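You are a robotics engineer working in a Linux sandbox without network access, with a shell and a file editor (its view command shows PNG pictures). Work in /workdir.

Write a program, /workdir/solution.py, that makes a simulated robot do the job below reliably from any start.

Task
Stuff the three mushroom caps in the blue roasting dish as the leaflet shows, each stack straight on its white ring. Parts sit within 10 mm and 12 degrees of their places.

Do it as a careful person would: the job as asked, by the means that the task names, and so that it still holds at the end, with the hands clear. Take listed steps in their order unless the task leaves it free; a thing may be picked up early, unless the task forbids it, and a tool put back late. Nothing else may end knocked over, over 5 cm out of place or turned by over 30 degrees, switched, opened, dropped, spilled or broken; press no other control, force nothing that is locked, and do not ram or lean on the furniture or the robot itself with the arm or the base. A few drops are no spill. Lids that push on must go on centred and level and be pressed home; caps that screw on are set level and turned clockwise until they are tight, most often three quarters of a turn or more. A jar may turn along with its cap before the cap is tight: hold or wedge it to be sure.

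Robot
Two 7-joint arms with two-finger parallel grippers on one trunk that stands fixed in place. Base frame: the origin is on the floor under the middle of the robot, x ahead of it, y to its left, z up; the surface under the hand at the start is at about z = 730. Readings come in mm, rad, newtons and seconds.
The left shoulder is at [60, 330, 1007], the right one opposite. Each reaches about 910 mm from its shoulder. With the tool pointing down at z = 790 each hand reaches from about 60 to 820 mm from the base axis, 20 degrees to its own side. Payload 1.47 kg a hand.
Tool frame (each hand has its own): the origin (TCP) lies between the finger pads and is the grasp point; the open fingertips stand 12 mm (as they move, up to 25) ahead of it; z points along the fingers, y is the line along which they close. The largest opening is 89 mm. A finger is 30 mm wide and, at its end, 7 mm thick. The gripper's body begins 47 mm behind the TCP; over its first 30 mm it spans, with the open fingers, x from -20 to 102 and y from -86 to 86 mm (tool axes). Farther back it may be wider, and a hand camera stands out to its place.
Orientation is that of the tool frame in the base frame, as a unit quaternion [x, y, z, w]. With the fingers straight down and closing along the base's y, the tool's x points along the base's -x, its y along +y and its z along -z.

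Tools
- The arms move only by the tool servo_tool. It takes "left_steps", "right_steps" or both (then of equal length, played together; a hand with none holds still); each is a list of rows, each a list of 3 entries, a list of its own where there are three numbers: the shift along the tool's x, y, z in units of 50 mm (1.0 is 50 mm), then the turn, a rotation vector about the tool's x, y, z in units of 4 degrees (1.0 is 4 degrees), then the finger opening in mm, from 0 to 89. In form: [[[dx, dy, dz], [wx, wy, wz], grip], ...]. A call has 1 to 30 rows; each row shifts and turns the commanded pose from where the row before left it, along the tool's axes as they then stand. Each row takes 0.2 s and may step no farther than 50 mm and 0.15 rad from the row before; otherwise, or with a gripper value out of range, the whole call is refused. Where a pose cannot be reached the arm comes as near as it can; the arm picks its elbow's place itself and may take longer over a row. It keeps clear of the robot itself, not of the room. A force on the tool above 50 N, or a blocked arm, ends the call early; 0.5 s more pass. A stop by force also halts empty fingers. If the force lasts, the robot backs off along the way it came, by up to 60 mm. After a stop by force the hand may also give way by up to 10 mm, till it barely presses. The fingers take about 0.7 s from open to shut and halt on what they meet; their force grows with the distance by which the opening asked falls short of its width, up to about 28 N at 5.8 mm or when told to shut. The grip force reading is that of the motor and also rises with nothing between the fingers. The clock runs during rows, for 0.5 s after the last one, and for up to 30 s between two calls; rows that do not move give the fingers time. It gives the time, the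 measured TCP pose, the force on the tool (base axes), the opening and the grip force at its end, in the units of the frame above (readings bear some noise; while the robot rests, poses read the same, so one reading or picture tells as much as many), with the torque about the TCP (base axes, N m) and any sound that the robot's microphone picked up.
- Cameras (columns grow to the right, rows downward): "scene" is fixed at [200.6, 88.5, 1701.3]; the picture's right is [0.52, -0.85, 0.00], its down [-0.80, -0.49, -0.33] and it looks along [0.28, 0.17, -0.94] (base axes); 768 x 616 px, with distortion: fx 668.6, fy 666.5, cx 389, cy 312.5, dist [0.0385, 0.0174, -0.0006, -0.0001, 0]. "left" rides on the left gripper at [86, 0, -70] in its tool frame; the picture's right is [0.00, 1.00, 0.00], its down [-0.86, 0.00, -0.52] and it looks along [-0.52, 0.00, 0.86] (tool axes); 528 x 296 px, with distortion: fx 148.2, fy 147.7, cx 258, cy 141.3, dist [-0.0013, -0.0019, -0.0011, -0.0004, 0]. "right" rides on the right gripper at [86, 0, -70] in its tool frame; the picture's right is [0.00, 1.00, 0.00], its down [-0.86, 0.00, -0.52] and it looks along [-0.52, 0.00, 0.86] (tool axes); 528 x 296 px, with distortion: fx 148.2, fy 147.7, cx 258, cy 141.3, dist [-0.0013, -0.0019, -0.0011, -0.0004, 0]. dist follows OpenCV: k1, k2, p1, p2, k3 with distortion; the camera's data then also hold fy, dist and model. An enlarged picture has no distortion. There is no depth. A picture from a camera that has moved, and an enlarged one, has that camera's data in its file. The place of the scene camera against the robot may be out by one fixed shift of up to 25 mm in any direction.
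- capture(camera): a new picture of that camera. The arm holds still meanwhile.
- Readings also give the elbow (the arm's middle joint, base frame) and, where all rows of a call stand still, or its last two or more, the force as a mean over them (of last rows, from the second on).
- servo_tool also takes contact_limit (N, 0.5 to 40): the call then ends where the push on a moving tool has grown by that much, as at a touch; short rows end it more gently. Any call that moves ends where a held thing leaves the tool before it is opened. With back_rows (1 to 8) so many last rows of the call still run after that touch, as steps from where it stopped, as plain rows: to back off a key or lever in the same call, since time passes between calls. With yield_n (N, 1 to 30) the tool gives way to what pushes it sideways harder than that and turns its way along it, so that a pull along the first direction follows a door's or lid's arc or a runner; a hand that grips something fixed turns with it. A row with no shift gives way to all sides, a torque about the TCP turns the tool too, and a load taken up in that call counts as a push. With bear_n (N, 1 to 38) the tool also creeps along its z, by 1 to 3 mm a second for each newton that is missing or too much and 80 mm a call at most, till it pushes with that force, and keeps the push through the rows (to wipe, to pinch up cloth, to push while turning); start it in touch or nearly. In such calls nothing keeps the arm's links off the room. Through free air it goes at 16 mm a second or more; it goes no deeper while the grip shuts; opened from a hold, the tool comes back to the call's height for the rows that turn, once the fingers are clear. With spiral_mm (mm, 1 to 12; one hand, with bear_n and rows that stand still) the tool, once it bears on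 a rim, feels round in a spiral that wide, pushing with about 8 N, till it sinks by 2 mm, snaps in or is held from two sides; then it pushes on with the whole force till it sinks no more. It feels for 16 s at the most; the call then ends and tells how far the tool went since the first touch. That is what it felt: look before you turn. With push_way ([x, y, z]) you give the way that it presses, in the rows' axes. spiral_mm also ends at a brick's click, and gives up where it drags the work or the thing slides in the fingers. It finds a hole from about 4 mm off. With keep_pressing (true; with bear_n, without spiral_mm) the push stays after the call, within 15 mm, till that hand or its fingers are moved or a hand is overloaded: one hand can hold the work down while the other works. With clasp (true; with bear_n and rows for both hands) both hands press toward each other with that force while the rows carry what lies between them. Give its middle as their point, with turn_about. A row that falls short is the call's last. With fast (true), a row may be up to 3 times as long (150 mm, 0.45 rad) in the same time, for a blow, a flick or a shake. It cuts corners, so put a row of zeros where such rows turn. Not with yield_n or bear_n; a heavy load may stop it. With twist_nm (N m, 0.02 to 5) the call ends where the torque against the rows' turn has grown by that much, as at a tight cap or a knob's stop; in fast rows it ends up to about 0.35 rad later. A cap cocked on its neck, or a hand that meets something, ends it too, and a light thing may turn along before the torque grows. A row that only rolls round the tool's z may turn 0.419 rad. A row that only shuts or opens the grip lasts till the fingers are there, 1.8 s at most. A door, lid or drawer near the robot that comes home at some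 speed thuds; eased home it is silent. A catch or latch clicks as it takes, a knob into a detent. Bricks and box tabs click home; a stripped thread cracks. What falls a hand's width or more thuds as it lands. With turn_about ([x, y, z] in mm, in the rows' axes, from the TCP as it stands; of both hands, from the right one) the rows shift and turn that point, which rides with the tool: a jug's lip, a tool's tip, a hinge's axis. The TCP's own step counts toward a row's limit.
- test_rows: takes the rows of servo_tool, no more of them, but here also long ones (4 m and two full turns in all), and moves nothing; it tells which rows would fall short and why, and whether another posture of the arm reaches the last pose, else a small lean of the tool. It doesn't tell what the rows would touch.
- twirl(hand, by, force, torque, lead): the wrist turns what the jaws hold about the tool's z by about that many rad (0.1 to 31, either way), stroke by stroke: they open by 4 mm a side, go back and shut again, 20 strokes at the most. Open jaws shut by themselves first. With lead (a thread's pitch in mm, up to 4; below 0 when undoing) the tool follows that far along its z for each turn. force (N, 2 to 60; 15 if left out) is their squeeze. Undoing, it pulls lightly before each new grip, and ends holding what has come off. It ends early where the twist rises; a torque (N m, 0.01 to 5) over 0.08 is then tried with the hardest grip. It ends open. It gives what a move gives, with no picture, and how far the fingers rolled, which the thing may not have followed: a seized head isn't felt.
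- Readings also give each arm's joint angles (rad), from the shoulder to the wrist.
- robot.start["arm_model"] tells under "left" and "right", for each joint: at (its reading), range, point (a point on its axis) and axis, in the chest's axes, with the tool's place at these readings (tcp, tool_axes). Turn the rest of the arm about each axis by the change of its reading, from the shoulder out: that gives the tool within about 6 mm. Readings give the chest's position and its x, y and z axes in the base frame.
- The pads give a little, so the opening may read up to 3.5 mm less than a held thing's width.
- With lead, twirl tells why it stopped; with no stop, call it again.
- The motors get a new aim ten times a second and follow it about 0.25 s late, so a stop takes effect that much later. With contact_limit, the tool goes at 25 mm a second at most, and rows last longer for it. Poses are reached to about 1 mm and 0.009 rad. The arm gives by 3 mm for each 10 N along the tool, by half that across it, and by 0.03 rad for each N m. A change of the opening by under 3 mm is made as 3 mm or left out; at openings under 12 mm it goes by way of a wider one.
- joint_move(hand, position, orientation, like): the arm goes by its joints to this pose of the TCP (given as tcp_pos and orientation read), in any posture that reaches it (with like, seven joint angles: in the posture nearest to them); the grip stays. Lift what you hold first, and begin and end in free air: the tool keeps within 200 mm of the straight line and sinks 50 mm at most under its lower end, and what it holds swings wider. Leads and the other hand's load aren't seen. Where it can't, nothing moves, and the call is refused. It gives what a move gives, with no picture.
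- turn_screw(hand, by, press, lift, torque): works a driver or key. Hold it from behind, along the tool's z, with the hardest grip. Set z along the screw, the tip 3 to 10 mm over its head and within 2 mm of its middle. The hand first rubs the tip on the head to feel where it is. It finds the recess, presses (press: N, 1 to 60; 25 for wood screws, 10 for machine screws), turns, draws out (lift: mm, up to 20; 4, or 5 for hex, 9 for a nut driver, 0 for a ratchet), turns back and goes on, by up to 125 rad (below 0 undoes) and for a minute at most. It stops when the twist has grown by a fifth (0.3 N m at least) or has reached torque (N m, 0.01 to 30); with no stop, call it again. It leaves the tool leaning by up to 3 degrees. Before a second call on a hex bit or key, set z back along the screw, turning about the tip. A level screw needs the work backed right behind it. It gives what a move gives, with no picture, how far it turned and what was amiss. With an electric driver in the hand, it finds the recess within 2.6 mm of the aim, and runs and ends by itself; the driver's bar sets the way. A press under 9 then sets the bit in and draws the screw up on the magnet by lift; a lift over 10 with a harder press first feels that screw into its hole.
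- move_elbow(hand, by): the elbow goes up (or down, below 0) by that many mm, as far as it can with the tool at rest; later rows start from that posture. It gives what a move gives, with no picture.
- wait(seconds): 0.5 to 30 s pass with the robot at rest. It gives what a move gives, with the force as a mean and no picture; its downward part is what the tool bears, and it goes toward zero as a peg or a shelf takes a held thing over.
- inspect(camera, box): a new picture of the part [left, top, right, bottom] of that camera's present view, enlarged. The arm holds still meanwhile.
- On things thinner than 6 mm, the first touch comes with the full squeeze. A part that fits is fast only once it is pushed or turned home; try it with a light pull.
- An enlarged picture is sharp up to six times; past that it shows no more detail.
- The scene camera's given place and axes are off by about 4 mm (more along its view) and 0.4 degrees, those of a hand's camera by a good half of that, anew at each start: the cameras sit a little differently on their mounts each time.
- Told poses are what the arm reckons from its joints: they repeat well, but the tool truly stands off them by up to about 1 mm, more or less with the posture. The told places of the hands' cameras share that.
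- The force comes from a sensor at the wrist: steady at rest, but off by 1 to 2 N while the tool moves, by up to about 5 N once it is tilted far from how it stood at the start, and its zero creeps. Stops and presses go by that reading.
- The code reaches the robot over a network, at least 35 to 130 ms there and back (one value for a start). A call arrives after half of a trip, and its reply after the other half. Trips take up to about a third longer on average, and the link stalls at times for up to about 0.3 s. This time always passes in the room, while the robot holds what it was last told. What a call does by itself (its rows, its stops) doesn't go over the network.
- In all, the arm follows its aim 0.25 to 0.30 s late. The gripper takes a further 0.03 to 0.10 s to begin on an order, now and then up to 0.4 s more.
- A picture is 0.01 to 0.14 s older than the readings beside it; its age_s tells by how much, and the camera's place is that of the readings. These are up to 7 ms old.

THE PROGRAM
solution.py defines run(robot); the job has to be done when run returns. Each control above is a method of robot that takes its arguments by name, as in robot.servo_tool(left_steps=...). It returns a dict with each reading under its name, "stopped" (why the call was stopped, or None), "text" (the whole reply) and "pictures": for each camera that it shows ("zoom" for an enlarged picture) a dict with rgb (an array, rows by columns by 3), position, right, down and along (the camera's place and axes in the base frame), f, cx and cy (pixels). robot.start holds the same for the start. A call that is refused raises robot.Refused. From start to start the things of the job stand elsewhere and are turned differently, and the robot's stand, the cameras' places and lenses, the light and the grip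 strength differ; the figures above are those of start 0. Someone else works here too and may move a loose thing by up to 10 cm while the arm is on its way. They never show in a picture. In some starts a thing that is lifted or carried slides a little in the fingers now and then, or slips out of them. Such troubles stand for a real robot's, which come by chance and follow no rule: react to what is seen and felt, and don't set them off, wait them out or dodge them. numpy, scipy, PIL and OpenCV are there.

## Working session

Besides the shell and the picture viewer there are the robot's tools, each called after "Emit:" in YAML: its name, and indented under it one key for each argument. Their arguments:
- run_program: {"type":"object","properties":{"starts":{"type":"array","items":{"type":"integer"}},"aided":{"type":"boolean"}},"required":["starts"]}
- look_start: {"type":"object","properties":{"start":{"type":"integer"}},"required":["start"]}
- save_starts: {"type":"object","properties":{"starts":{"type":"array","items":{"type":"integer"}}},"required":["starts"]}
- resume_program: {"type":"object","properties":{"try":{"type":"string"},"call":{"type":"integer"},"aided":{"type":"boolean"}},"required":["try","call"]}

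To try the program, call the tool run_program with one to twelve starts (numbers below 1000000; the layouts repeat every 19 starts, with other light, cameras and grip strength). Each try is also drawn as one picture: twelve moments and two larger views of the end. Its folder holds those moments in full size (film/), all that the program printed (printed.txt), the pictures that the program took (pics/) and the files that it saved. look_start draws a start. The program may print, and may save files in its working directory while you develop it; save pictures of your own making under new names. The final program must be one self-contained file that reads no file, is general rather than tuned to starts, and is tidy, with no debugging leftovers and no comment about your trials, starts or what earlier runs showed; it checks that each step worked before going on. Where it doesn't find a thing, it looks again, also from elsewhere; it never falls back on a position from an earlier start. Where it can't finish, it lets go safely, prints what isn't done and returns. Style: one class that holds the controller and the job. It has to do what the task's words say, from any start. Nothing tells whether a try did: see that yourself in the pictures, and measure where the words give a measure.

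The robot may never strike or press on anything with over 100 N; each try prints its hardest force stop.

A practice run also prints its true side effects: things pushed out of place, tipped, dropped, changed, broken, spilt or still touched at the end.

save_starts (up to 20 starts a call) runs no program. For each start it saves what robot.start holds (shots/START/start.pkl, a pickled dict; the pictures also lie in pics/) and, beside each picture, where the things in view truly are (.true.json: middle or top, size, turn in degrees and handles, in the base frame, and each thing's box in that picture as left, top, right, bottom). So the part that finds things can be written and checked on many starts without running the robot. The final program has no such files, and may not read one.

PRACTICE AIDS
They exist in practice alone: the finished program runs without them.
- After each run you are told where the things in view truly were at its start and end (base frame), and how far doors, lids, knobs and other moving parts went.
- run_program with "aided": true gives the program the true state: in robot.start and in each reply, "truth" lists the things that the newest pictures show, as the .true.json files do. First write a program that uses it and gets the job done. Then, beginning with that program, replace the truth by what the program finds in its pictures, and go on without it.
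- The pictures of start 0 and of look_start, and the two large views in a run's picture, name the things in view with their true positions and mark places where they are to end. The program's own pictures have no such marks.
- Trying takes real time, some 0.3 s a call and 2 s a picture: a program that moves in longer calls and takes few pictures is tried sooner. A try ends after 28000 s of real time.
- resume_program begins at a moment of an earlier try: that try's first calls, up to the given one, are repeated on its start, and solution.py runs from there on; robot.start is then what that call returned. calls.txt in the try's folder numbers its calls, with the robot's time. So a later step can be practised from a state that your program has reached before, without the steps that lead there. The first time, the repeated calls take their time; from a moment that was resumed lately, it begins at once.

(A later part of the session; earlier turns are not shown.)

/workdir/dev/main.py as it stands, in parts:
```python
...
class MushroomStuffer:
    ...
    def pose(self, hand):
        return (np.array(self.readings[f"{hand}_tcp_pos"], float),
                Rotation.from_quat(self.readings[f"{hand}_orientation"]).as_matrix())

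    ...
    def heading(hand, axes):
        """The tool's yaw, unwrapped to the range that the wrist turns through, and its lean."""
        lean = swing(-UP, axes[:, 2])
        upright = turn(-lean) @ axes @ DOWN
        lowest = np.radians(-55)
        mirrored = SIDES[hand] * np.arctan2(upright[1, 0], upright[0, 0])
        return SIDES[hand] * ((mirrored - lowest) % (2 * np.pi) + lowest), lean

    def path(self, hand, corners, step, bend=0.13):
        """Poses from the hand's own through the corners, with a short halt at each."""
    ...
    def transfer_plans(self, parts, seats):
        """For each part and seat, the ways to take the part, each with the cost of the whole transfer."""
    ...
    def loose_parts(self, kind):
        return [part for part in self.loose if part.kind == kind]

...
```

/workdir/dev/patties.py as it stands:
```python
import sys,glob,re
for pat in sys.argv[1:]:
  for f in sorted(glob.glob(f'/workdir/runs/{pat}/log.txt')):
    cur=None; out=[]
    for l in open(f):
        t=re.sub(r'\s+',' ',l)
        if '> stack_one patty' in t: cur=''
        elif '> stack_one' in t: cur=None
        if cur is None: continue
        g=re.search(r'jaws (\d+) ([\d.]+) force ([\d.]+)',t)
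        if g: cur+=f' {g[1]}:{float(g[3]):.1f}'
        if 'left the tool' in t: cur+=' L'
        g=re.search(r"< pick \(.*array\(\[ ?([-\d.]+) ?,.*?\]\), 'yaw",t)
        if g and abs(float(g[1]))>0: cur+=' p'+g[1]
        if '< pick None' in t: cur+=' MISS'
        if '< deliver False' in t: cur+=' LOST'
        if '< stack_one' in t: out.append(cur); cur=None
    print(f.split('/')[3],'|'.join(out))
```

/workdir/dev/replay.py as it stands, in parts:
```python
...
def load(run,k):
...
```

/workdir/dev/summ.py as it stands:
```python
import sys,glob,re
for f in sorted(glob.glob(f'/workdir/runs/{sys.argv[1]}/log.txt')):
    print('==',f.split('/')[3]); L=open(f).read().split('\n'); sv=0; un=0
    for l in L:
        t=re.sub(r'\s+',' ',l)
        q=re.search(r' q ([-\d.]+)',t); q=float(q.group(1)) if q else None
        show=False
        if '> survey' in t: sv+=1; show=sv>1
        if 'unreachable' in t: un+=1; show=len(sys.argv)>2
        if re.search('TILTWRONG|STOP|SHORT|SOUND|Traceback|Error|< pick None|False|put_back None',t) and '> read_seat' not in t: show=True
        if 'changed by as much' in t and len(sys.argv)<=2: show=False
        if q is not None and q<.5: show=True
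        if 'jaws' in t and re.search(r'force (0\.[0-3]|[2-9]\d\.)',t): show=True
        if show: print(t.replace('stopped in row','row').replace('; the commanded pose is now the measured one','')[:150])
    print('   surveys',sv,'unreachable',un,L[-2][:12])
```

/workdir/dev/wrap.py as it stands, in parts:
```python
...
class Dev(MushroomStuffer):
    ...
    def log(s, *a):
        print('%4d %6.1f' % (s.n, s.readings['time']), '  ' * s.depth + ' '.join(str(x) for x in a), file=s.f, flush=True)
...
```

```bash
cd /workdir; cp dev/main.py dev/main_025.py; python3 dev/patties.py '025_*'; python3 dev/summ.py '025_*' | grep -v "read_seat cap\|fit locate.*q 0.4" | cut -c1-150 | head -90; grep -h -A3 "> mend" runs/025_*/log.txt | sed 's/  */ /g' | cut -c1-150
```

```text
025_start143  55:1.2| 55:2.9 p0.2| 55:1.4 p0.6 L LOST| L 55:1.2
025_start144  55:1.4 p0.2| 55:1.3 p0.2| 55:1.1 p0.6 55:0.1 LOST| 55:1.4
025_start146  55:2.0| 55:1.0| 55:1.4 p0.6 LOST| 55:1.8
025_start203  55:1.6 p0.2| 55:1.1| 55:1.2 p-0.3 LOST| 55:1.3 p-0.3 LOST| 55:1.1 p0.6
025_start204  55:1.0 p0.2| 55:1.4 p0.3| 55:1.3 p0.6 LOST| 55:0.8
025_start222  55:1.1| 55:1.6| 55:1.5 p0.6 LOST| 55:2.0
025_start223  55:1.2 p0.2| 55:1.7 p0.3| 55:1.2 p0.6 LOST| 55:1.2
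025_start241  55:1.6| 55:1.7 p0.2| 55:1.8 p-0.3 LOST| 55:1.6 p0.6
== 025_start143
 133 139.1 STOP left row 6 (left hand): the held thing left the tool [490.8 16. 809.5]
 135 140.1 fit check_hold cap 1 q 0.28 [531.9 32.6 795.3] tilt 4 from guess [ 3.6 -5.5 6.7] err [11.9 -0.4 50.3] tt 0 
 139 144.5 jaws 9 8.4 force 0.03
 139 144.5 < pick None cpu 0.3 
 383 399.6 STOP right row 13 (right hand): the held thing left the tool [552.3 174. 760.5]
 387 404.0 < put_back None cpu 1.0 
 387 404.0 < deliver False cpu 1.3 
 387 404.0 < stack_one False cpu 3.8 
 387 404.0 > survey 
 390 408.3 SHORT right [ 250. -570. 1020.] [ 316.2 -317.2 999. ]
 451 483.4 fit read_seat patty 3 q 0.30 [678.7 160.1 768.4] tilt 4 from guess [ 11.6 -17.9 9.9] err [14.7 89.1 10.4] tt 0 
 451 483.4 fit read_seat patty 3 q 0.34 [683.3 162.3 780.8] tilt 25 from guess [ 4.6 2.2 12.4] err [19.3 91.3 22.8] tt 0 
 467 501.2 STOP left row 1 (left hand): the held thing left the tool [556.6 174.9 757.8]
   surveys 2 unreachable 13  817  865.1 
== 025_start144
 333 378.1 fit check_hold patty 1 q 0.24 [584.4 162.8 795.1] tilt 2 from guess [11.3 9.7 4.9] err [-102.6 106.8 37.1] tt 0 
 337 382.9 jaws 55 54.7 force 0.05
 337 382.9 < deliver False cpu 0.3 
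 337 382.9 < stack_one False cpu 2.4 
 337 382.9 > survey 
 340 387.4 SHORT right [ 250. -570. 1020.] [ 312.8 -320.9 997.7]
 401 461.0 fit read_seat patty 3 q 0.30 [697.5 145.9 768.9] tilt 12 from guess [ 14.5 -14.8 10.4] err [10.5 89.9 10.9] tt 0 
 401 461.0 fit read_seat patty 3 q 0.34 [698.7 141.9 790.7] tilt 20 from guess [ 1.2 -4. 21.7] err [11.7 85.9 32.7] tt 0 
 469 546.0 STOP left row 1 (left hand): the held thing left the tool [477.7 295.4 755.9]
 513 596.3 STOP left row 1 (left hand): the held thing left the tool [386.6 78.7 765.3]
   surveys 2 unreachable 0  771  889.6 
== 025_start146
 358 383.8 < put_back None cpu 1.0 
 358 383.8 < deliver False cpu 1.3 
 358 383.8 < stack_one False cpu 3.3 
 358 383.8 > survey 
 361 388.1 SHORT right [ 250. -570. 1020.] [ 314.6 -318.4 999.1]
 363 389.4 SHORT right [ 400. -280. 990.] [ 315. -317.3 999.2]
 365 390.4 SHORT right [ 400. -240. 990.] [ 314.3 -317.3 998. ]
 367 391.4 SHORT right [ 550. -280. 990.] [ 315. -315.2 998.2]
 369 392.4 SHORT right [ 550. -240. 990.] [ 316.1 -314.6 997.1]
 373 394.7 SHORT right [ 250. -570. 1020.] [ 321.3 -314. 995.9]
 421 453.6 fit read_seat patty 3 q 0.32 [661.1 139.3 767.4] tilt 3 from guess [ 15.4 -14.3 8.9] err [27.1 90.3 9.4] tt 0 
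 421 453.6 fit read_seat patty 3 q 0.34 [656.4 133.2 782. ] tilt 31 from guess [-4.7 -6.2 14.6] err [22.4 84.2 24. ] tt 0 
   surveys 2 unreachable 14  784  856.0 
== 025_start203
 140 155.6 jaws 9 9.2 force 0.03
 146 162.5 jaws 8 8.3 force 0.12
 152 169.3 jaws 7 6.8 force 0.05
 154 172.5 < pick None cpu 0.2 
 215 237.2 < stack_one False cpu 0.6 
 215 237.2 > survey 
 445 520.4 < put_back None cpu 0.0 
 445 520.4 < deliver False cpu 1.2 
 445 520.4 < stack_one False cpu 3.7 
 445 520.4 > survey 
 487 578.3 fit read_seat patty 3 q 0.37 [656. -91.7 746.4] tilt 9 from guess [ 30.8 -38.3 -12.1] err [ 24. -140.7 -11.6] tt 0 
 487 578.3 fit read_seat patty 3 q 0.37 [656.2 -91.5 746. ] tilt 8 from guess [ 0.2 0.2 -0.4] err [ 24.2 -140.5 -12. ] tt 0 
 561 663.5 < put_back None cpu 0.0 
 561 663.5 < deliver False cpu 1.2 
 561 663.5 < stack_one False cpu 4.0 
 561 663.5 > survey 
 603 722.9 fit read_seat patty 3 q 0.37 [656.6 -91.4 746.8] tilt 8 from guess [ 31.2 -37.6 -11.7] err [ 24.6 -140.4 -11.2] tt 0 
 603 722.9 fit read_seat patty 3 q 0.39 [656.1 -91.5 747.2] tilt 11 from guess [-0.5 -0.2 0.5] err [ 24.1 -140.5 -10.8] tt 0 
 677 818.9 SHORT right [ 250. -570. 1020.] [ 307. -374.2 999.6]
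   surveys 4 unreachable 32 1014 1211.9 
== 025_start204
 181 191.0 STOP right row 7 (right hand): the held thing left the tool [ 559.9 -103.3 817.1]
 183 191.8 fit check_hold cap 1 q 0.30 [518.9 -84.1 786. ] tilt 3 from guess [ 1.9 11.5 -2.6] err [-6.1 12.9 41. ] tt 0 
 187 196.2 jaws 9 9.9 force 0.03
 187 196.2 < pick None cpu 0.3 
 379 384.7 < put_back None cpu 0.9 
 379 384.7 < deliver False cpu 1.2 
 379 384.7 < stack_one False cpu 3.3 
 379 384.7 > survey 
 382 388.9 SHORT right [ 250. -570. 1020.] [ 311.5 -332. 999.7]
 443 457.8 fit read_seat patty 3 q 0.30 [716.5 156. 763.9] tilt 3 from guess [ 16.6 -12.9 5.4] err [18.5 95. 5.9] tt 0 
 443 457.8 fit read_seat patty 3 q 0.31 [720.5 159.7 775.8] tilt 11 from guess [ 4.1 3.7 11.9] err [22.5 98.7 17.8] tt 0 
 443 457.8 > survey 
 636 668.3 STOP right row 4 (right hand): the held thing left the tool [628.7 -39.8 814.9]
 653 682.9 < stack_one False cpu 3.9 
 653 682.9 > survey 
 703 746.3 < pick None cpu 0.4 
 721 762.5 < pick None cpu 0.4 
   surveys 4 unreachable 13  952 1010.2 
== 025_start222
 129 139.0 fit pick cap 1 q 0.31 [487.5 -90.6 745.2] tilt 0 from guess [17.2 -0. 0. ] err [-11.5 -11.6 0.2] tt 0 
 129 139.0 < pick None cpu 0.2 
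 384 393.9 < put_back None cpu 1.0 
 384 393.9 < deliver False cpu 1.2 
 384 393.9 < stack_one False cpu 3.6 
 384 393.9 > survey 
 387 398.1 SHORT right [ 250. -570. 1020.] [ 313.8 -331.7 999.9]
 448 465.8 fit read_seat patty 3 q 0.36 [647.6 165. 794.7] tilt 28 from guess [ 2.8 7.8 36.2] err [ 12.6 112. 36.7] tt 0 
```

```bash
cd /workdir; sed 's/  */ /g' runs/025_start146/log.txt | awk '$1>=225 && $1<=362' | cut -c1-230 | grep -v "read_seat\|check_hold"; awk '/^33[0-9] /{p=1} /^364 /{p=0} p' runs/025_start146/moves.txt | sed 's/F \[.*elb/elb/' | cut -c1-200
```

```text
 228 247.0 jaws 55 55.6 force 1.97
 230 249.2 < pick ('right', 'cost 0.8', array([-0., 0., 18.]), array([ 0., 0., -1.]), 'yaw -160') cpu 0.4 
 230 249.2 > deliver 
 233 252.1 fit seat_shift cap 1 q 0.67 [628. -56.5 750.5] tilt 0 from guess [-0.5 -1.3 0. ] err [ 1. -1.5 0.5] tt 0 
 242 262.3 < deliver True cpu 0.2 
 252 268.8 < stack_one True cpu 2.7 
 252 268.8 > stack_one patty [ 604. -189. 745.7] -> [635.4 50. 737.1]
 261 274.0 fit locate patty 3 q 0.54 [ 608.2 -186. 748.6] tilt 5 from guess [4.2 3. 2.9] err [ 1.2 -0. 1.6] tt 0 
 261 274.0 > pick 
 265 278.2 fit pick patty 1 q 0.54 [ 608.7 -185.5 748.2] tilt 0 from guess [0.2 0.8 0. ] err [1.7 0.5 1.2] tt 0 
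 272 287.8 jaws 55 55.6 force 1.02
 274 289.8 < pick ('right', 'cost 2.6', array([-0., 0., 18.]), array([ 0., 0., -1.]), 'yaw -180') cpu 0.4 
 274 289.8 > deliver 
 279 294.9 fit seat_shift cap 1 q 0.83 [636. 50.3 750.5] tilt 0 from guess [-0.6 0.6 0. ] err [ 1. -0.7 0.5] tt 0 
 288 306.9 < deliver True cpu 0.3 
 301 321.8 < stack_one True cpu 2.6 
 301 321.8 > stack_one patty [ 774. -217. 745.7] -> [644.1 155.2 737.2]
 314 340.8 fit locate patty 3 q 0.67 [ 787.5 -218.7 739.8] tilt 4 from guess [13.5 -1.7 -5.8] err [ 1.5 -0.7 0.8] tt 0 
 314 340.8 fit locate patty 3 q 0.67 [ 787.5 -218.7 740. ] tilt 4 from guess [-0. -0. 0.2] err [ 1.5 -0.7 1. ] tt 0 
 314 340.8 > pick 
 318 348.7 fit pick patty 1 q 0.74 [ 787.1 -218.1 739.9] tilt 0 from guess [-0.3 0.6 -0. ] err [ 1.1 -0.1 0.9] tt 0 
 325 358.3 jaws 55 55.6 force 1.45
 327 360.3 < pick ('right', 'cost 18.8', array([-8.5, 0. , 18.5]), array([ 0.6, 0. , -0.8]), 'yaw -130') cpu 0.3 
 327 360.3 > deliver 
 333 372.4 fit seat_shift cap 1 q 0.60 [645.5 155.3 750.5] tilt 0 from guess [-0.2 1.6 0. ] err [1.5 0.3 0.5] tt 0 
 335 372.4 unreachable right [640.5 151.1 789.6] J [ 0.8 0.8 0.1 1.4 2.3 -0.3 -2.2] ow 3 (row 3: the arm is stretched; short by 10.0 mm and 0.0 rad; another posture of the arm reaches 
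 335 372.4 > put_back 
 336 372.4 unreachable right [ 783. -222.4 802.1] J [ 0.8 0.8 0.1 1.4 2.3 -0.3 -2.2] ow 4, 5, 6 (row 4: joint 7 at its end (1 is at the shoulder); short by 163.0 mm and 0.07 rad; anothe
 337 372.4 unreachable right [ 783. -222.4 802.1] J [ 0.8 0.8 0.1 1.4 2.3 -0.3 -2.2] ow 4, 5, 6 (row 4: joint 7 at its end (1 is at the shoulder); short by 170.0 mm and 0.07 rad; anothe
 339 372.4 unreachable right [ 783. -222.4 802.1] J [ 0.8 0.8 0.1 1.4 2.3 -0.3 -2.2] ow 4, 5, 6 (row 4: joint 7 at its end (1 is at the shoulder); short by 163.0 mm and 0.07 rad; anothe
 340 372.4 unreachable right [ 783. -222.4 802.1] J [ 0.8 0.8 0.1 1.4 2.3 -0.3 -2.2] ow 4, 5, 6 (row 4: joint 7 at its end (1 is at the shoulder); short by 170.0 mm and 0.07 rad; anothe
 342 372.4 unreachable right [ 783. -222.4 802.1] J [ 0.8 0.8 0.1 1.4 2.3 -0.3 -2.2] ow 4, 5, 6 (row 4: joint 7 at its end (1 is at the shoulder); short by 163.0 mm and 0.07 rad; anothe
 343 372.4 unreachable right [ 783. -222.4 802.1] J [ 0.8 0.8 0.1 1.4 2.3 -0.3 -2.2] ow 4, 5, 6 (row 4: joint 7 at its end (1 is at the shoulder); short by 170.0 mm and 0.07 rad; anothe
 345 372.4 unreachable right [ 783. -222.4 802.1] J [ 0.8 0.8 0.1 1.4 2.3 -0.3 -2.2] ow 4, 5, 6 (row 4: joint 7 at its end (1 is at the shoulder); short by 163.0 mm and 0.07 rad; anothe
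 346 372.4 unreachable right [ 783. -222.4 802.1] J [ 0.8 0.8 0.1 1.4 2.3 -0.3 -2.2] ow 4, 5, 6 (row 4: joint 7 at its end (1 is at the shoulder); short by 170.0 mm and 0.07 rad; anothe
 348 372.4 unreachable right [ 783. -222.4 802.1] J [ 0.8 0.8 0.1 1.4 2.3 -0.3 -2.2] ow 4, 5, 6 (row 4: joint 7 at its end (1 is at the shoulder); short by 163.0 mm and 0.07 rad; anothe
 349 372.4 unreachable right [ 783. -222.4 802.1] J [ 0.8 0.8 0.1 1.4 2.3 -0.3 -2.2] ow 4, 5, 6 (row 4: joint 7 at its end (1 is at the shoulder); short by 170.0 mm and 0.07 rad; anothe
 351 372.4 unreachable right [ 783. -222.4 802.1] J [ 0.8 0.8 0.1 1.4 2.3 -0.3 -2.2] ow 4, 5, 6 (row 4: joint 7 at its end (1 is at the shoulder); short by 163.0 mm and 0.07 rad; anothe
 352 372.4 unreachable right [ 783. -222.4 802.1] J [ 0.8 0.8 0.1 1.4 2.3 -0.3 -2.2] ow 4, 5, 6 (row 4: joint 7 at its end (1 is at the shoulder); short by 170.0 mm and 0.07 rad; anothe
 358 383.8 < put_back None cpu 1.0 
 358 383.8 < deliver False cpu 1.3 
 358 383.8 < stack_one False cpu 3.3 
 358 383.8 > survey 
 361 388.1 SHORT right [ 250. -570. 1020.] [ 314.6 -318.4 999.1]
330 368.2 servo_tool right 1 [ 506.4 -202.8  801.7] yaw -130 lean 40 elb [159.8, -312.0, 1286.9] J [ 0.1  0.2  0.1  2.5  1.8  0.4 -2.3]  []
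test every row is in reach
332 372.4 servo_tool right 17 [531.3 157.5 810.5] yaw -140 lean 40 elb [221.0, -143.1, 1173.2] J [ 0.8  0.8  0.1  1.4  2.3 -0.3 -2.2]  []
333 372.4 capture right 0 [531.3 157.5 810.5] yaw -140 lean 40 elb [221.0, -143.1, 1173.2] J [ 0.8  0.8  0.1  1.4  2.3 -0.3 -2.2]  []
334 372.4 inspect right 0 [531.3 157.5 810.5] yaw -140 lean 40 elb [221.0, -143.1, 1173.2] J [ 0.8  0.8  0.1  1.4  2.3 -0.3 -2.2]  []
test right hand would fall short: row 3 (row 3: the arm is stretched; short by 10.0 mm and 0.0 rad; another posture of the arm reaches the last pose)
test right hand would fall short: row 4, 5, 6 (row 4: joint 7 at its end (1 is at the shoulder); short by 163.0 mm and 0.07 rad; another posture of the arm
test right hand would fall short: row 4, 5, 6 (row 4: joint 7 at its end (1 is at the shoulder); short by 170.0 mm and 0.07 rad; another posture of the arm
338 372.4 inspect right 0 [531.3 157.5 810.5] yaw -140 lean 40 elb [221.0, -143.1, 1173.2] J [ 0.8  0.8  0.1  1.4  2.3 -0.3 -2.2]  []
test right hand would fall short: row 4, 5, 6 (row 4: joint 7 at its end (1 is at the shoulder); short by 163.0 mm and 0.07 rad; another posture of the arm
test right hand would fall short: row 4, 5, 6 (row 4: joint 7 at its end (1 is at the shoulder); short by 170.0 mm and 0.07 rad; another posture of the arm
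341 372.4 inspect right 0 [531.3 157.5 810.5] yaw -140 lean 40 elb [221.0, -143.1, 1173.2] J [ 0.8  0.8  0.1  1.4  2.3 -0.3 -2.2]  []
test right hand would fall short: row 4, 5, 6 (row 4: joint 7 at its end (1 is at the shoulder); short by 163.0 mm and 0.07 rad; another posture of the arm
test right hand would fall short: row 4, 5, 6 (row 4: joint 7 at its end (1 is at the shoulder); short by 170.0 mm and 0.07 rad; another posture of the arm
344 372.4 inspect right 0 [531.3 157.5 810.5] yaw -140 lean 40 elb [221.0, -143.1, 1173.2] J [ 0.8  0.8  0.1  1.4  2.3 -0.3 -2.2]  []
test right hand would fall short: row 4, 5, 6 (row 4: joint 7 at its end (1 is at the shoulder); short by 163.0 mm and 0.07 rad; another posture of the arm
test right hand would fall short: row 4, 5, 6 (row 4: joint 7 at its end (1 is at the shoulder); short by 170.0 mm and 0.07 rad; another posture of the arm
347 372.4 inspect right 0 [531.3 157.5 810.5] yaw -140 lean 40 elb [221.0, -143.1, 1173.2] J [ 0.8  0.8  0.1  1.4  2.3 -0.3 -2.2]  []
test right hand would fall short: row 4, 5, 6 (row 4: joint 7 at its end (1 is at the shoulder); short by 163.0 mm and 0.07 rad; another posture of the arm
test right hand would fall short: row 4, 5, 6 (row 4: joint 7 at its end (1 is at the shoulder); short by 170.0 mm and 0.07 rad; another posture of the arm
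350 372.4 inspect right 0 [531.3 157.5 810.5] yaw -140 lean 40 elb [221.0, -143.1, 1173.2] J [ 0.8  0.8  0.1  1.4  2.3 -0.3 -2.2]  []
test right hand would fall short: row 4, 5, 6 (row 4: joint 7 at its end (1 is at the shoulder); short by 163.0 mm and 0.07 rad; another posture of the arm
test right hand would fall short: row 4, 5, 6 (row 4: joint 7 at its end (1 is at the shoulder); short by 170.0 mm and 0.07 rad; another posture of the arm
353 372.4 inspect right 0 [531.3 157.5 810.5] yaw -140 lean 40 elb [221.0, -143.1, 1173.2] J [ 0.8  0.8  0.1  1.4  2.3 -0.3 -2.2]  []
354 379.2 servo_tool right 13 [531.8 158.1 759.9] yaw -140 lean 40 elb [212.1, -119.1, 1152.1] J [ 1.   0.9 -0.   1.4  2.3 -0.2 -2.1]  []
355 380.2 servo_tool right 1 [531.6 157.9 759.5] yaw -140 lean 40 elb [211.0, -119.0, 1152.0] J [ 1.   0.9 -0.   1.4  2.3 -0.2 -2.1]  []
356 381.3 wait right 0 [531.7 157.9 759.5] yaw -140 lean 40 elb [211.0, -119.0, 1152.0] J [ 1.   0.9 -0.   1.4  2.3 -0.2 -2.1]  []
357 382.8 servo_tool right 4 [531.2 157.8 773.5] yaw -140 lean 40 elb [214.0, -125.9, 1158.9] J [ 0.9  0.9  0.   1.4  2.3 -0.2 -2.1]  []
358 383.8 servo_tool right 2 [532.2 157.3 801.5] yaw -140 lean 40 elb [221.1, -140.0, 1171.0] J [ 0.8  0.8  0.1  1.4  2.3 -0.3 -2.2]  []
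test every row is in reach
360 385.9 servo_tool right 6 [399.2   1.5 971.2] yaw -140 lean 0 elb [248.0, -230.1, 1215.0] J [ 0.3  0.7  0.8  1.3  2.6 -1.4 -2.7]  []
361 388.1 servo_tool right 13 [ 314.6 -318.4  999.1] yaw -112 lean 0 elb [182.9, -549.9, 1166.0] J [-1.2  1.1  2.2  2.3  2.3 -1.7 -3.1]  []
362 388.1 capture left 0 [ 250.1  569.6 1019.6] yaw 90 lean 0 elb [-118.0, 354.9, 1243.9] J [-0.  -0.8 -0.6  2.4 -0.4  1.4 -2. ]  []
363 389.4 servo_tool right 16 [ 315.  -317.3  999.2] yaw -112 lean 0 elb [183.9, -549.1, 1167.0] J [-1.2  1.1  2.2  2.3  2.3 -1.7 -3.1]  []
```

```bash
cd /workdir; cat > /tmp/v.py <<'E'
import sys; sys.path.insert(0,'/workdir/dev')
from replay import *
for run,true in (('025_start146',(786,-218)),('025_start204',(790,-184)),('025_start144',(826,-171)),('025_start143',(832,-154))):
    j,views,clouds,F=load(run,0)
    j.loose=[p for p in j.loose if p.kind!='cap']
    for s in j.seats: s.stack=[R(kind='cap',centre=np.r_[s.centre[:2],750.],normal=m.UP)]
    P=j.loose_parts('patty'); far=max(P,key=lambda p:p.centre[0])
    print(run,[s.centre.round() for s in j.seats])
    for c in (far.centre,np.r_[true,739.5]):
        far.centre=c; T=j.transfer_plans(P,j.seats); print(' far at',c)
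        for i,p in enumerate(P):
            print('  ',p.centre,[(lambda b:(b.hand[0],round(b.cost),int(np.degrees(np.arcsin(b.hold.normal[0])).round()),int(np.degrees(j.heading(b.hand,b.pose[1])[0]).round())))(min(T[i,k],key=lambda q:q.cost)) for k in range(3)])
E
python3 /tmp/v.py;  sed 's/  */ /g' runs/025_start144/log.txt | awk '$1>=300 && $1<=425' | grep "patty\|pick" | cut -c1-170; awk '/^32[0-9] /{p=1} /^342 /{p=0} p' runs/025_start144/moves.txt | grep -v "^test\|wait" | cut -c1-230
```

```text
025_start146 [array([623., -58., 752.]), array([630.,  47., 752.]), array([637., 152., 752.])]
 far at [ 774.  -217.   745.7]
   [ 774.  -217.   745.7] [('r', 16, -10, -280), ('r', 17, 40, -110), ('r', 20, 40, -110)]
   [ 604.  -189.   745.7] [('r', 1, 0, -40), ('r', 3, 0, -40), ('r', 7, 20, -50)]
   [ 464.  -195.   745.7] [('r', 2, 0, -120), ('r', 3, 0, -120), ('l', 6, 0, 10)]
 far at [ 786.  -218.   739.5]
   [ 786.  -218.   739.5] [('r', 17, 40, -110), ('r', 17, 40, -110), ('r', 20, 40, -110)]
   [ 604.  -189.   745.7] [('r', 1, 0, -40), ('r', 3, 0, -40), ('r', 7, 20, -50)]
   [ 464.  -195.   745.7] [('r', 2, 0, -120), ('r', 3, 0, -120), ('l', 6, 0, 10)]
025_start204 [array([685., -44., 752.]), array([689.,  61., 752.]), array([693., 166., 752.])]
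 far at [ 777.  -183.   745.7]
   [ 605.  -209.   745.7] [('r', 2, 0, -50), ('r', 5, 20, -50), ('l', 10, 20, 130)]
   [ 501.  -253.   745.7] [('r', 2, 0, -50), ('r', 5, 20, -60), ('l', 10, 10, 120)]
   [ 777.  -183.   745.7] [('r', 5, 10, -180), ('r', 6, 20, -180), ('r', 11, 40, -110)]
 far at [ 790.  -184.   739.5]
   [ 605.  -209.   745.7] [('r', 2, 0, -50), ('r', 5, 20, -50), ('l', 10, 20, 130)]
   [ 501.  -253.   745.7] [('r', 2, 0, -50), ('r', 5, 20, -60), ('l', 10, 10, 120)]
   [ 790.  -184.   739.5] [('r', 7, 30, -160), ('r', 8, 30, -160), ('r', 11, 40, -130)]
025_start144 [array([685., -51., 752.]), array([678.,  54., 752.]), array([671., 159., 752.])]
 far at [ 812.  -172.   745.7]
   [ 812.  -172.   745.7] [('r', 7, 30, -140), ('r', 8, 30, -140), ('r', 10, 30, -140)]
   [ 682.  -218.   745.7] [('r', 2, 0, -50), ('r', 4, 10, -50), ('r', 9, 30, -70)]
   [ 594.  -194.   745.7] [('r', 2, 0, -50), ('r', 4, 10, -50), ('l', 8, 20, 120)]
 far at [ 826.  -171.   739.5]
   [ 826.  -171.   739.5] [('r', 9, 40, -130), ('r', 9, 40, -130), ('r', 12, 40, -130)]
   [ 682.  -218.   745.7] [('r', 2, 0, -50), ('r', 4, 10, -50), ('r', 9, 30, -70)]
   [ 594.  -194.   745.7] [('r', 2, 0, -50), ('r', 4, 10, -50), ('l', 8, 20, 120)]
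025_start143 [array([660., -35., 752.]), array([660.,  70., 752.]), array([660., 175., 752.])]
 far at [ 818.  -156.   745.7]
   [ 528.  -240.   745.7] [('r', 1, 0, -50), ('r', 4, 10, -50), ('l', 9, 10, 130)]
   [ 818.  -156.   745.7] [('r', 6, 30, -150), ('r', 7, 30, -150), ('r', 10, 30, -150)]
   [ 632.  -232.   745.7] [('r', 1, 0, -50), ('r', 4, 10, -50), ('r', 9, 30, -60)]
 far at [ 832.  -154.   739.5]
   [ 528.  -240.   745.7] [('r', 1, 0, -50), ('r', 4, 10, -50), ('l', 9, 10, 130)]
   [ 832.  -154.   739.5] [('r', 8, 30, -170), ('r', 8, 30, -170), ('r', 11, 30, -170)]
   [ 632.  -232.   745.7] [('r', 1, 0, -50), ('r', 4, 10, -50), ('r', 9, 30, -60)]
 301 333.6 fit read_seat patty 3 q 0.65 [686. 55.5 759.2] tilt 9 from guess [-1. 2. 0.7] err [-1. -0.5 1.2] tt 0 
 301 333.6 > stack_one patty [ 810. -172. 745.7] -> [681.4 161.5 737.3]
 314 351.2 fit locate patty 3 q 0.63 [ 826.1 -171.9 740.3] tilt 2 from guess [16.1 0.1 -5.3] err [ 0.1 -0.9 1.3] tt 0 
 314 351.2 fit locate patty 3 q 0.63 [ 826.1 -171.9 740.5] tilt 2 from guess [ 0. -0. 0.2] err [ 0.1 -0.9 1.5] tt 0 
 314 351.2 > pick 
 318 356.7 fit pick patty 1 q 0.71 [ 826.7 -171. 740.5] tilt 0 from guess [0.4 1. 0. ] err [0.7 0. 1.5] tt 0 
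 327 368.4 fit check_hold patty 1 q 0.73 [ 826.7 -171.9 777.3] tilt 2 from guess [ 0.8 -0.5 -4.1] err [-0.3 0.1 -2.7] tt 0 
 327 368.4 < pick ('right', 'cost 10.8', array([-8.5, 0. , 18.5]), array([ 0.6, 0. , -0.8]), 'yaw -140') cpu 0.4 
 333 378.1 fit check_hold patty 1 q 0.24 [584.4 162.8 795.1] tilt 2 from guess [11.3 9.7 4.9] err [-102.6 106.8 37.1] tt 0 
 366 419.5 > read_seat (array([692.9, -49.2, 736.8]), ['cap', 'patty'], False)
 379 438.5 fit read_seat patty 3 q 0.65 [693.7 -49.4 758.1] tilt 4 from guess [-1.7 0.2 -0.4] err [-0.3 -0.4 -0.9] tt 0 
 379 438.5 > read_seat (array([686.2, 56. , 736.9]), ['cap', 'patty'], False)
 392 454.6 fit read_seat patty 3 q 0.64 [686. 54.3 760.2] tilt 10 from guess [-0.9 0.9 1.7] err [-1. -1.7 2.2] tt 0 
 401 461.0 fit read_seat patty 3 q 0.30 [697.5 145.9 768.9] tilt 12 from guess [ 14.5 -14.8 10.4] err [10.5 89.9 10.9] tt 0 
 401 461.0 fit read_seat patty 3 q 0.34 [698.7 141.9 790.7] tilt 20 from guess [ 1.2 -4. 21.7] err [11.7 85.9 32.7] tt 0 
 401 461.0 < survey True cpu 7.3 [('tomato', [384.0, 80.0, 748.0], 0.99), ('tomato', [414.0, -16.0, 748.0], 0.98), ('cheese', [378.0, -92.0, 747.0], 0.94), ('cheese', [49
 401 461.0 > stack_one patty [586. -96. 745.7] -> [680.1 160.2 738.1]
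 414 477.2 fit locate patty 3 q 0.72 [593.7 -95.9 739.7] tilt 2 from guess [ 7.7 0.1 -6. ] err [-0.3 1.1 0.7] tt 0 
 414 477.2 > pick 
 422 494.1 fit pick patty 1 q 0.68 [593. -98.6 739.4] tilt 0 from guess [-0.7 -2.8 -0. ] err [-1. -1.6 0.4] tt 0 
320 360.9 servo_tool right 11 [ 821.6 -174.4  760.4] yaw -140 lean 40 F [-0.5, -0.8, -0.7] w 70 69.9 0.0 elb [340.1, -301.0, 1104.0] J [ 0.1  1.1  0.2  1.2  0.8  0.3 -1.3]  []
321 361.9 servo_tool right 1 [ 821.6 -174.3  760.8] yaw -140 lean 40 F [-0.7, -0.7, -0.1] w 55 55.5 1.4 elb [340.1, -301.0, 1104.0] J [ 0.1  1.1  0.2  1.2  0.8  0.3 -1.3]  []
326 368.4 servo_tool right 7 [ 821.8 -174.8  801. ] yaw -140 lean 40 F [-0.9, -0.8, -1.2] w 55 55.5 1.9 elb [331.2, -301.1, 1128.1] J [ 0.1  1.   0.1  1.3  0.7  0.4 -1.2]  []
327 368.4 inspect right 0 [ 821.8 -174.8  801. ] yaw -140 lean 40 F [-0.9, -0.8, -1.2] w 55 55.5 1.9 elb [331.2, -301.1, 1128.1] J [ 0.1  1.   0.1  1.3  0.7  0.4 -1.2]  []
329 374.0 servo_tool right 23 [ 593.4 -191.   802.2] yaw -140 lean 40 F [-0.9, -0.9, -1.1] w 55 55.5 1.1 elb [218.7, -319.0, 1257.8] J [-0.   0.4  0.3  2.2  1.8  0.2 -2.2]  []
331 378.1 servo_tool right 16 [567.8 149.8 809.9] yaw -140 lean 40 F [-0.7, -0.9, -0.8] w 55 54.7 0.0 elb [257.0, -159.0, 1151.1] J [ 0.6  0.9  0.4  1.3  2.2 -0.4 -2.3]  []
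332 378.1 capture right 0 [567.8 149.8 809.9] yaw -140 lean 40 F [-0.7, -0.9, -0.8] w 55 54.7 0.0 elb [257.0, -159.0, 1151.1] J [ 0.6  0.9  0.4  1.3  2.2 -0.4 -2.3]  []
333 378.1 inspect right 0 [567.8 149.8 809.9] yaw -140 lean 40 F [-0.7, -0.9, -0.8] w 55 54.7 0.0 elb [257.0, -159.0, 1151.1] J [ 0.6  0.9  0.4  1.3  2.2 -0.4 -2.3]  []
339 385.1 servo_tool right 7 [399.4   0.6 969.9] yaw -140 lean 0 F [-0.5, -0.3, -0.4] w 55 54.7 0.1 elb [248.0, -229.8, 1215.0] J [ 0.3  0.7  0.8  1.3  2.6 -1.4 -2.7]  []
340 387.4 servo_tool right 13 [ 312.8 -320.9  997.7] yaw -112 lean 0 F [0.0, -0.1, -0.3] w 89 88.9 0.0 elb [180.1, -552.9, 1163.0] J [-1.2  1.1  2.2  2.3  2.3 -1.7 -3.1]  []
341 393.4 joint_move right 0 [ 249.6 -569.9 1019.8] yaw -90 lean 0 F [-0.1, 0.1, -0.1] w 89 88.9 0.0 elb [-118.8, -354.9, 1242.8] J [-0.  -0.8 -0.6  2.4 -0.4  1.4 -2. ]  []
```

```bash
cd /workdir; cat > /tmp/w.py <<'E'
import re,glob,numpy as np
for f in sorted(glob.glob('runs/02[01245]_*/log.txt')):
    M={}
    for l in open(f.replace('log.txt','moves.txt')):
        m=re.match(r'(\d+) \S+ servo_tool (\w+) \d+ \[(.*?)\] yaw (\S+) lean (\S+).* J \[(.*?)\]',l)
        if m: M[int(m[1])]=(m[2],np.array(m[3].split(),float),int(m[4]),int(m[5]),np.array(m[6].split(),float))
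    for l in open(f):
        n=l.split()[0]
        if '> stack_one' in l: kind=l.split()[4]
        if '< pick (' in l: a=int(n)
        if '< deliver' in l:
            S=[M[k] for k in range(a-1,int(n)) if k in M]
            J=np.array([s[4] for s in S]); beta=J[:,5]*np.cos(J[:,4])
            if beta.min()<0.12:
                keep=[];last=None
                for s in S:
                    if last is None or np.linalg.norm((s[1]-last)[:2])>30: keep.append(s); last=s[1]
                print(f.split('/')[1][1:],kind[:3],S[0][0][0],'lean',S[0][3],'T' if 'True' in l else 'F',' '.join(f'({s[1][0]:.0f},{s[1][1]:.0f}|{s[2]}|{s[4][4]} {s[4][5]})' for s in keep))
E
python3 /tmp/w.py
```

```text
20_start120 pat r lean 30 T (778,-99|-160|0.2 0.3) (627,-106|-160|0.2 -0.0) (621,88|-150|0.2 0.2) (729,93|-150|0.2 0.5)
20_start125 pat r lean 30 T (821,-171|-170|0.7 0.5) (594,-187|-170|0.8 -0.1) (570,152|-140|0.6 0.2) (679,160|-140|0.5 0.5)
20_start127 pat r lean 40 T (782,-227|-120|0.8 0.7) (499,-206|-120|1.5 0.5) (526,163|-180|0.9 0.5) (635,157|-180|0.9 0.6)
20_start128 pat r lean 30 T (786,-184|-170|0.4 0.3) (582,-183|-170|0.5 -0.1) (582,58|-170|0.5 0.2) (692,60|-170|0.5 0.4)
21_start123 pat r lean 30 T (647,-195|-160|0.4 0.0) (594,-191|-160|0.4 -0.1) (616,98|-160|0.4 0.3) (724,93|-160|0.4 0.5)
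21_start132 tom l lean 40 T (589,120|180|0.4 -0.3) (590,14|170|0.3 0.7) (700,13|170|0.3 0.9)
21_start143 pat r lean 30 T (828,-153|-170|0.6 0.5) (552,-155|-170|0.7 -0.1) (551,175|-150|0.6 0.3) (662,176|-150|0.6 0.5)
21_start146 pat r lean 40 F (784,-227|-110|0.8 0.9) (505,-207|-110|1.3 0.6) (530,153|-130|1.3 -0.1)
21_start147 pat r lean 30 T (787,-185|-160|0.5 0.3) (588,-185|-160|0.6 -0.1) (588,166|-140|0.4 0.3) (697,168|-140|0.4 0.5)
22_start152 tom l lean 20 T (306,221|180|-1.9 -0.5) (517,106|180|-2.1 -1.3) (572,100|180|-1.6 -1.7)
24_start152 che l lean 30 T (295,52|180|-0.5 0.1) (523,112|180|-0.7 0.9) (631,108|180|-0.7 1.1)
24_start201 pat r lean 30 T (821,-173|-160|0.6 0.5) (595,-188|-160|1.0 -0.1) (571,147|-140|0.6 0.2) (681,155|-140|0.6 0.5)Traceback (most recent call last):
  File "/tmp/w.py", line 8, in <module>
    n=l.split()[0]
      ~~~~~~~~~^^^
IndexError: list index out of range
```

```bash
cd /workdir; sed -i 's/n=l.split()\[0\]/n=(l.split() or [0])[0]/' /tmp/w.py; python3 /tmp/w.py | tail -n +13
```

```text
24_start204 pat r lean 40 T (779,-183|-160|0.5 0.0) (583,-177|-160|0.5 -0.5) (596,182|-140|0.9 0.1) (706,177|-140|0.7 0.3)
25_start143 pat r lean 40 F (828,-157|-150|0.7 0.3) (553,-158|-150|0.8 -0.6) (552,174|-140|1.6 -0.7)
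25_start144 pat r lean 40 F (822,-175|-140|0.7 0.4) (593,-191|-140|1.8 0.2) (568,150|-140|2.2 -0.4)
25_start146 pat r lean 40 F (784,-222|-130|0.9 0.5) (506,-203|-130|1.7 0.4) (531,158|-140|2.3 -0.3)
25_start203 pat r lean 40 T (784,-222|-120|0.8 0.7) (500,-202|-120|1.5 0.5) (509,-46|-180|3.0 -0.3) (622,-55|-180|2.6 -0.4)
25_start204 pat r lean 40 F (786,-186|-130|0.7 0.4) (574,-180|-130|1.4 0.1) (586,169|-150|2.3 -0.6)
25_start222 pat r lean 40 F (781,-224|-150|0.9 0.2) (504,-204|-150|2.4 0.2) (529,162|-150|2.6 -0.4)
25_start223 pat r lean 40 F (785,-186|-150|0.7 0.1) (585,-185|-150|0.7 -0.4) (586,164|-141|1.8 -0.6)
25_start241 pat r lean 40 T (782,-223|-130|0.9 0.5) (503,-204|-130|1.8 0.4) (528,158|-140|2.5 -0.3) (636,152|-140|2.1 -0.8)
```

```bash
cd /workdir; grep -h "joint_move" runs/025_start1{43,44}/moves.txt | sed 's/.*J/J/' | sort | uniq -c | sort -rn | head -8; cat > /tmp/w.py <<'E'
import numpy as np,pickle
from scipy.spatial.transform import Rotation as Ro
np.set_printoptions(precision=1,suppress=True,linewidth=200)
st=pickle.load(open('shots/0/start.pkl','rb')); M=st['arm_model']
print([k for k in st if 'chest' in k])
def fk(h,q):
    m=M[h]; p=np.array(m['tcp']); A=np.array(m['tool_axes']).T
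    for pt,a,d in list(zip(np.array(m['point']),np.array(m['axis']),q-np.array(m['at'])))[::-1]:
        r=Ro.from_rotvec(a*d).as_matrix(); p=pt+r@(p-pt); A=r@A
    return p+[0,0,1007],A
P=np.array([0,-.8,-.6,2.4,-.4,1.4,-2.])
print(fk('right',P),fk('left',P))
for h,q in (('right',[0.3,0.7,0.8,1.3,2.6,-1.4,-2.7]),('right',[-1.2,1.1,2.2,2.3,2.3,-1.7,-3.1])):
    q=np.array(q); print(h,q)
    for s in np.linspace(0,1,9): p,A=fk(h,q+s*(P-q)); print('  ',p,A[:,2])
E
python3 /tmp/w.py; for r in 203 222 223 241 204; do echo $r; grep -c SHORT runs/025_start$r/log.txt; done; grep -v "^test" runs/022_start152/moves.txt | awk '$1>=698 && $1<=712' | sed 's/F \[.*elb/elb/' | cut -c1-170
```

```text
     41 J [-0.  -0.8 -0.6  2.4 -0.4  1.4 -2. ]  []
      1 J [-0.1 -0.8 -0.6  2.4 -0.4  1.4 -2. ]  []
['chest position', 'chest axes']
(array([ 274.3, -552.7, 1031.4]), array([[-0. ,  1. ,  0.1],
       [ 1. ,  0. , -0. ],
       [-0. ,  0.1, -1. ]])) (array([ 274.3,  552.8, 1031.5]), array([[-0. , -1. ,  0.1],
       [-1. ,  0. ,  0. ],
       [-0. , -0.1, -1. ]]))
right [ 0.3  0.7  0.8  1.3  2.6 -1.4 -2.7]
   [418.9 -23.3 954.3] [ 0.  -0.1 -1. ]
   [ 572.1  -82.5 1003.5] [ 0.6 -0.1 -0.8]
   [ 674.9 -143.3 1116.7] [ 0.9 -0.  -0.5]
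   [ 709.3 -190.8 1225.1] [ 1.   0.1 -0.2]
   [ 693.9 -236.7 1277.6] [ 0.9  0.2 -0.2]
   [ 644.5 -302.5 1263.4] [ 0.9  0.3 -0.4]
   [ 558.9 -392.  1200.4] [ 0.7  0.2 -0.7]
   [ 431.9 -484.5 1115. ] [ 0.4  0.1 -0.9]
   [ 274.3 -552.7 1031.4] [ 0.1 -0.  -1. ]
right [-1.2  1.1  2.2  2.3  2.3 -1.7 -3.1]
   [ 319.5 -321.7 1007.8] [ 0. -0. -1.]
   [ 422.2 -282.2  926.8] [ 0.3 -0.1 -1. ]
   [ 520.1 -279.   885.2] [ 0.5 -0.1 -0.8]
   [ 593.5 -287.5  891.5] [ 0.7 -0.  -0.7]
   [ 623.5 -303.9  929.1] [ 0.7  0.1 -0.7]
   [ 602.5 -340.9  979.4] [ 0.6  0.1 -0.8]
   [ 531.  -404.3 1027.3] [ 0.5  0.  -0.9]
   [ 415.3 -482.6 1052. ] [ 0.3 -0.  -1. ]
   [ 274.3 -552.7 1031.4] [ 0.1 -0.  -1. ]
203
1
222
1
223
1
241
2
204
1
704 769.6 servo_tool left 5 [399.5 104.3 969.5] yaw 179 lean 0 elb [126.0, 89.1, 1167.9] J [-1.6 -1.   1.4  1.8 -2.1 -1.6  2.8]  []
705 772.6 servo_tool left 12 [ 248.9  570.  1020.2] yaw 90 lean 0 elb [94.9, 344.1, 1302.2] J [-1.8 -0.1  0.8  2.  -3.1 -1.2  0.6]  []
706 776.9 joint_move left 0 [ 249.9  570.1 1020. ] yaw 90 lean 0 elb [-117.9, 354.8, 1243.9] J [-0.  -0.8 -0.6  2.4 -0.4  1.4 -2. ]  []
708 781.6 servo_tool right 16 [662.  -14.5 864.4] yaw -120 lean 0 elb [284.9, -210.1, 1160.0] J [ 0.5  0.9 -0.   1.1  0.   1.2 -0.6]  []
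709 781.6 inspect right 0 [662.  -14.5 864.4] yaw -120 lean 0 elb [284.9, -210.1, 1160.0] J [ 0.5  0.9 -0.   1.1  0.   1.2 -0.6]  []
711 783.5 servo_tool right 2 [585.   28.5 860.7] yaw -120 lean 0 elb [243.1, -204.9, 1205.0] J [ 0.6  0.7 -0.   1.4  0.   1.1 -0.5]  []
712 783.5 inspect right 0 [585.   28.5 860.7] yaw -120 lean 0 elb [243.1, -204.9, 1205.0] J [ 0.6  0.7 -0.   1.4  0.   1.1 -0.5]  []
```

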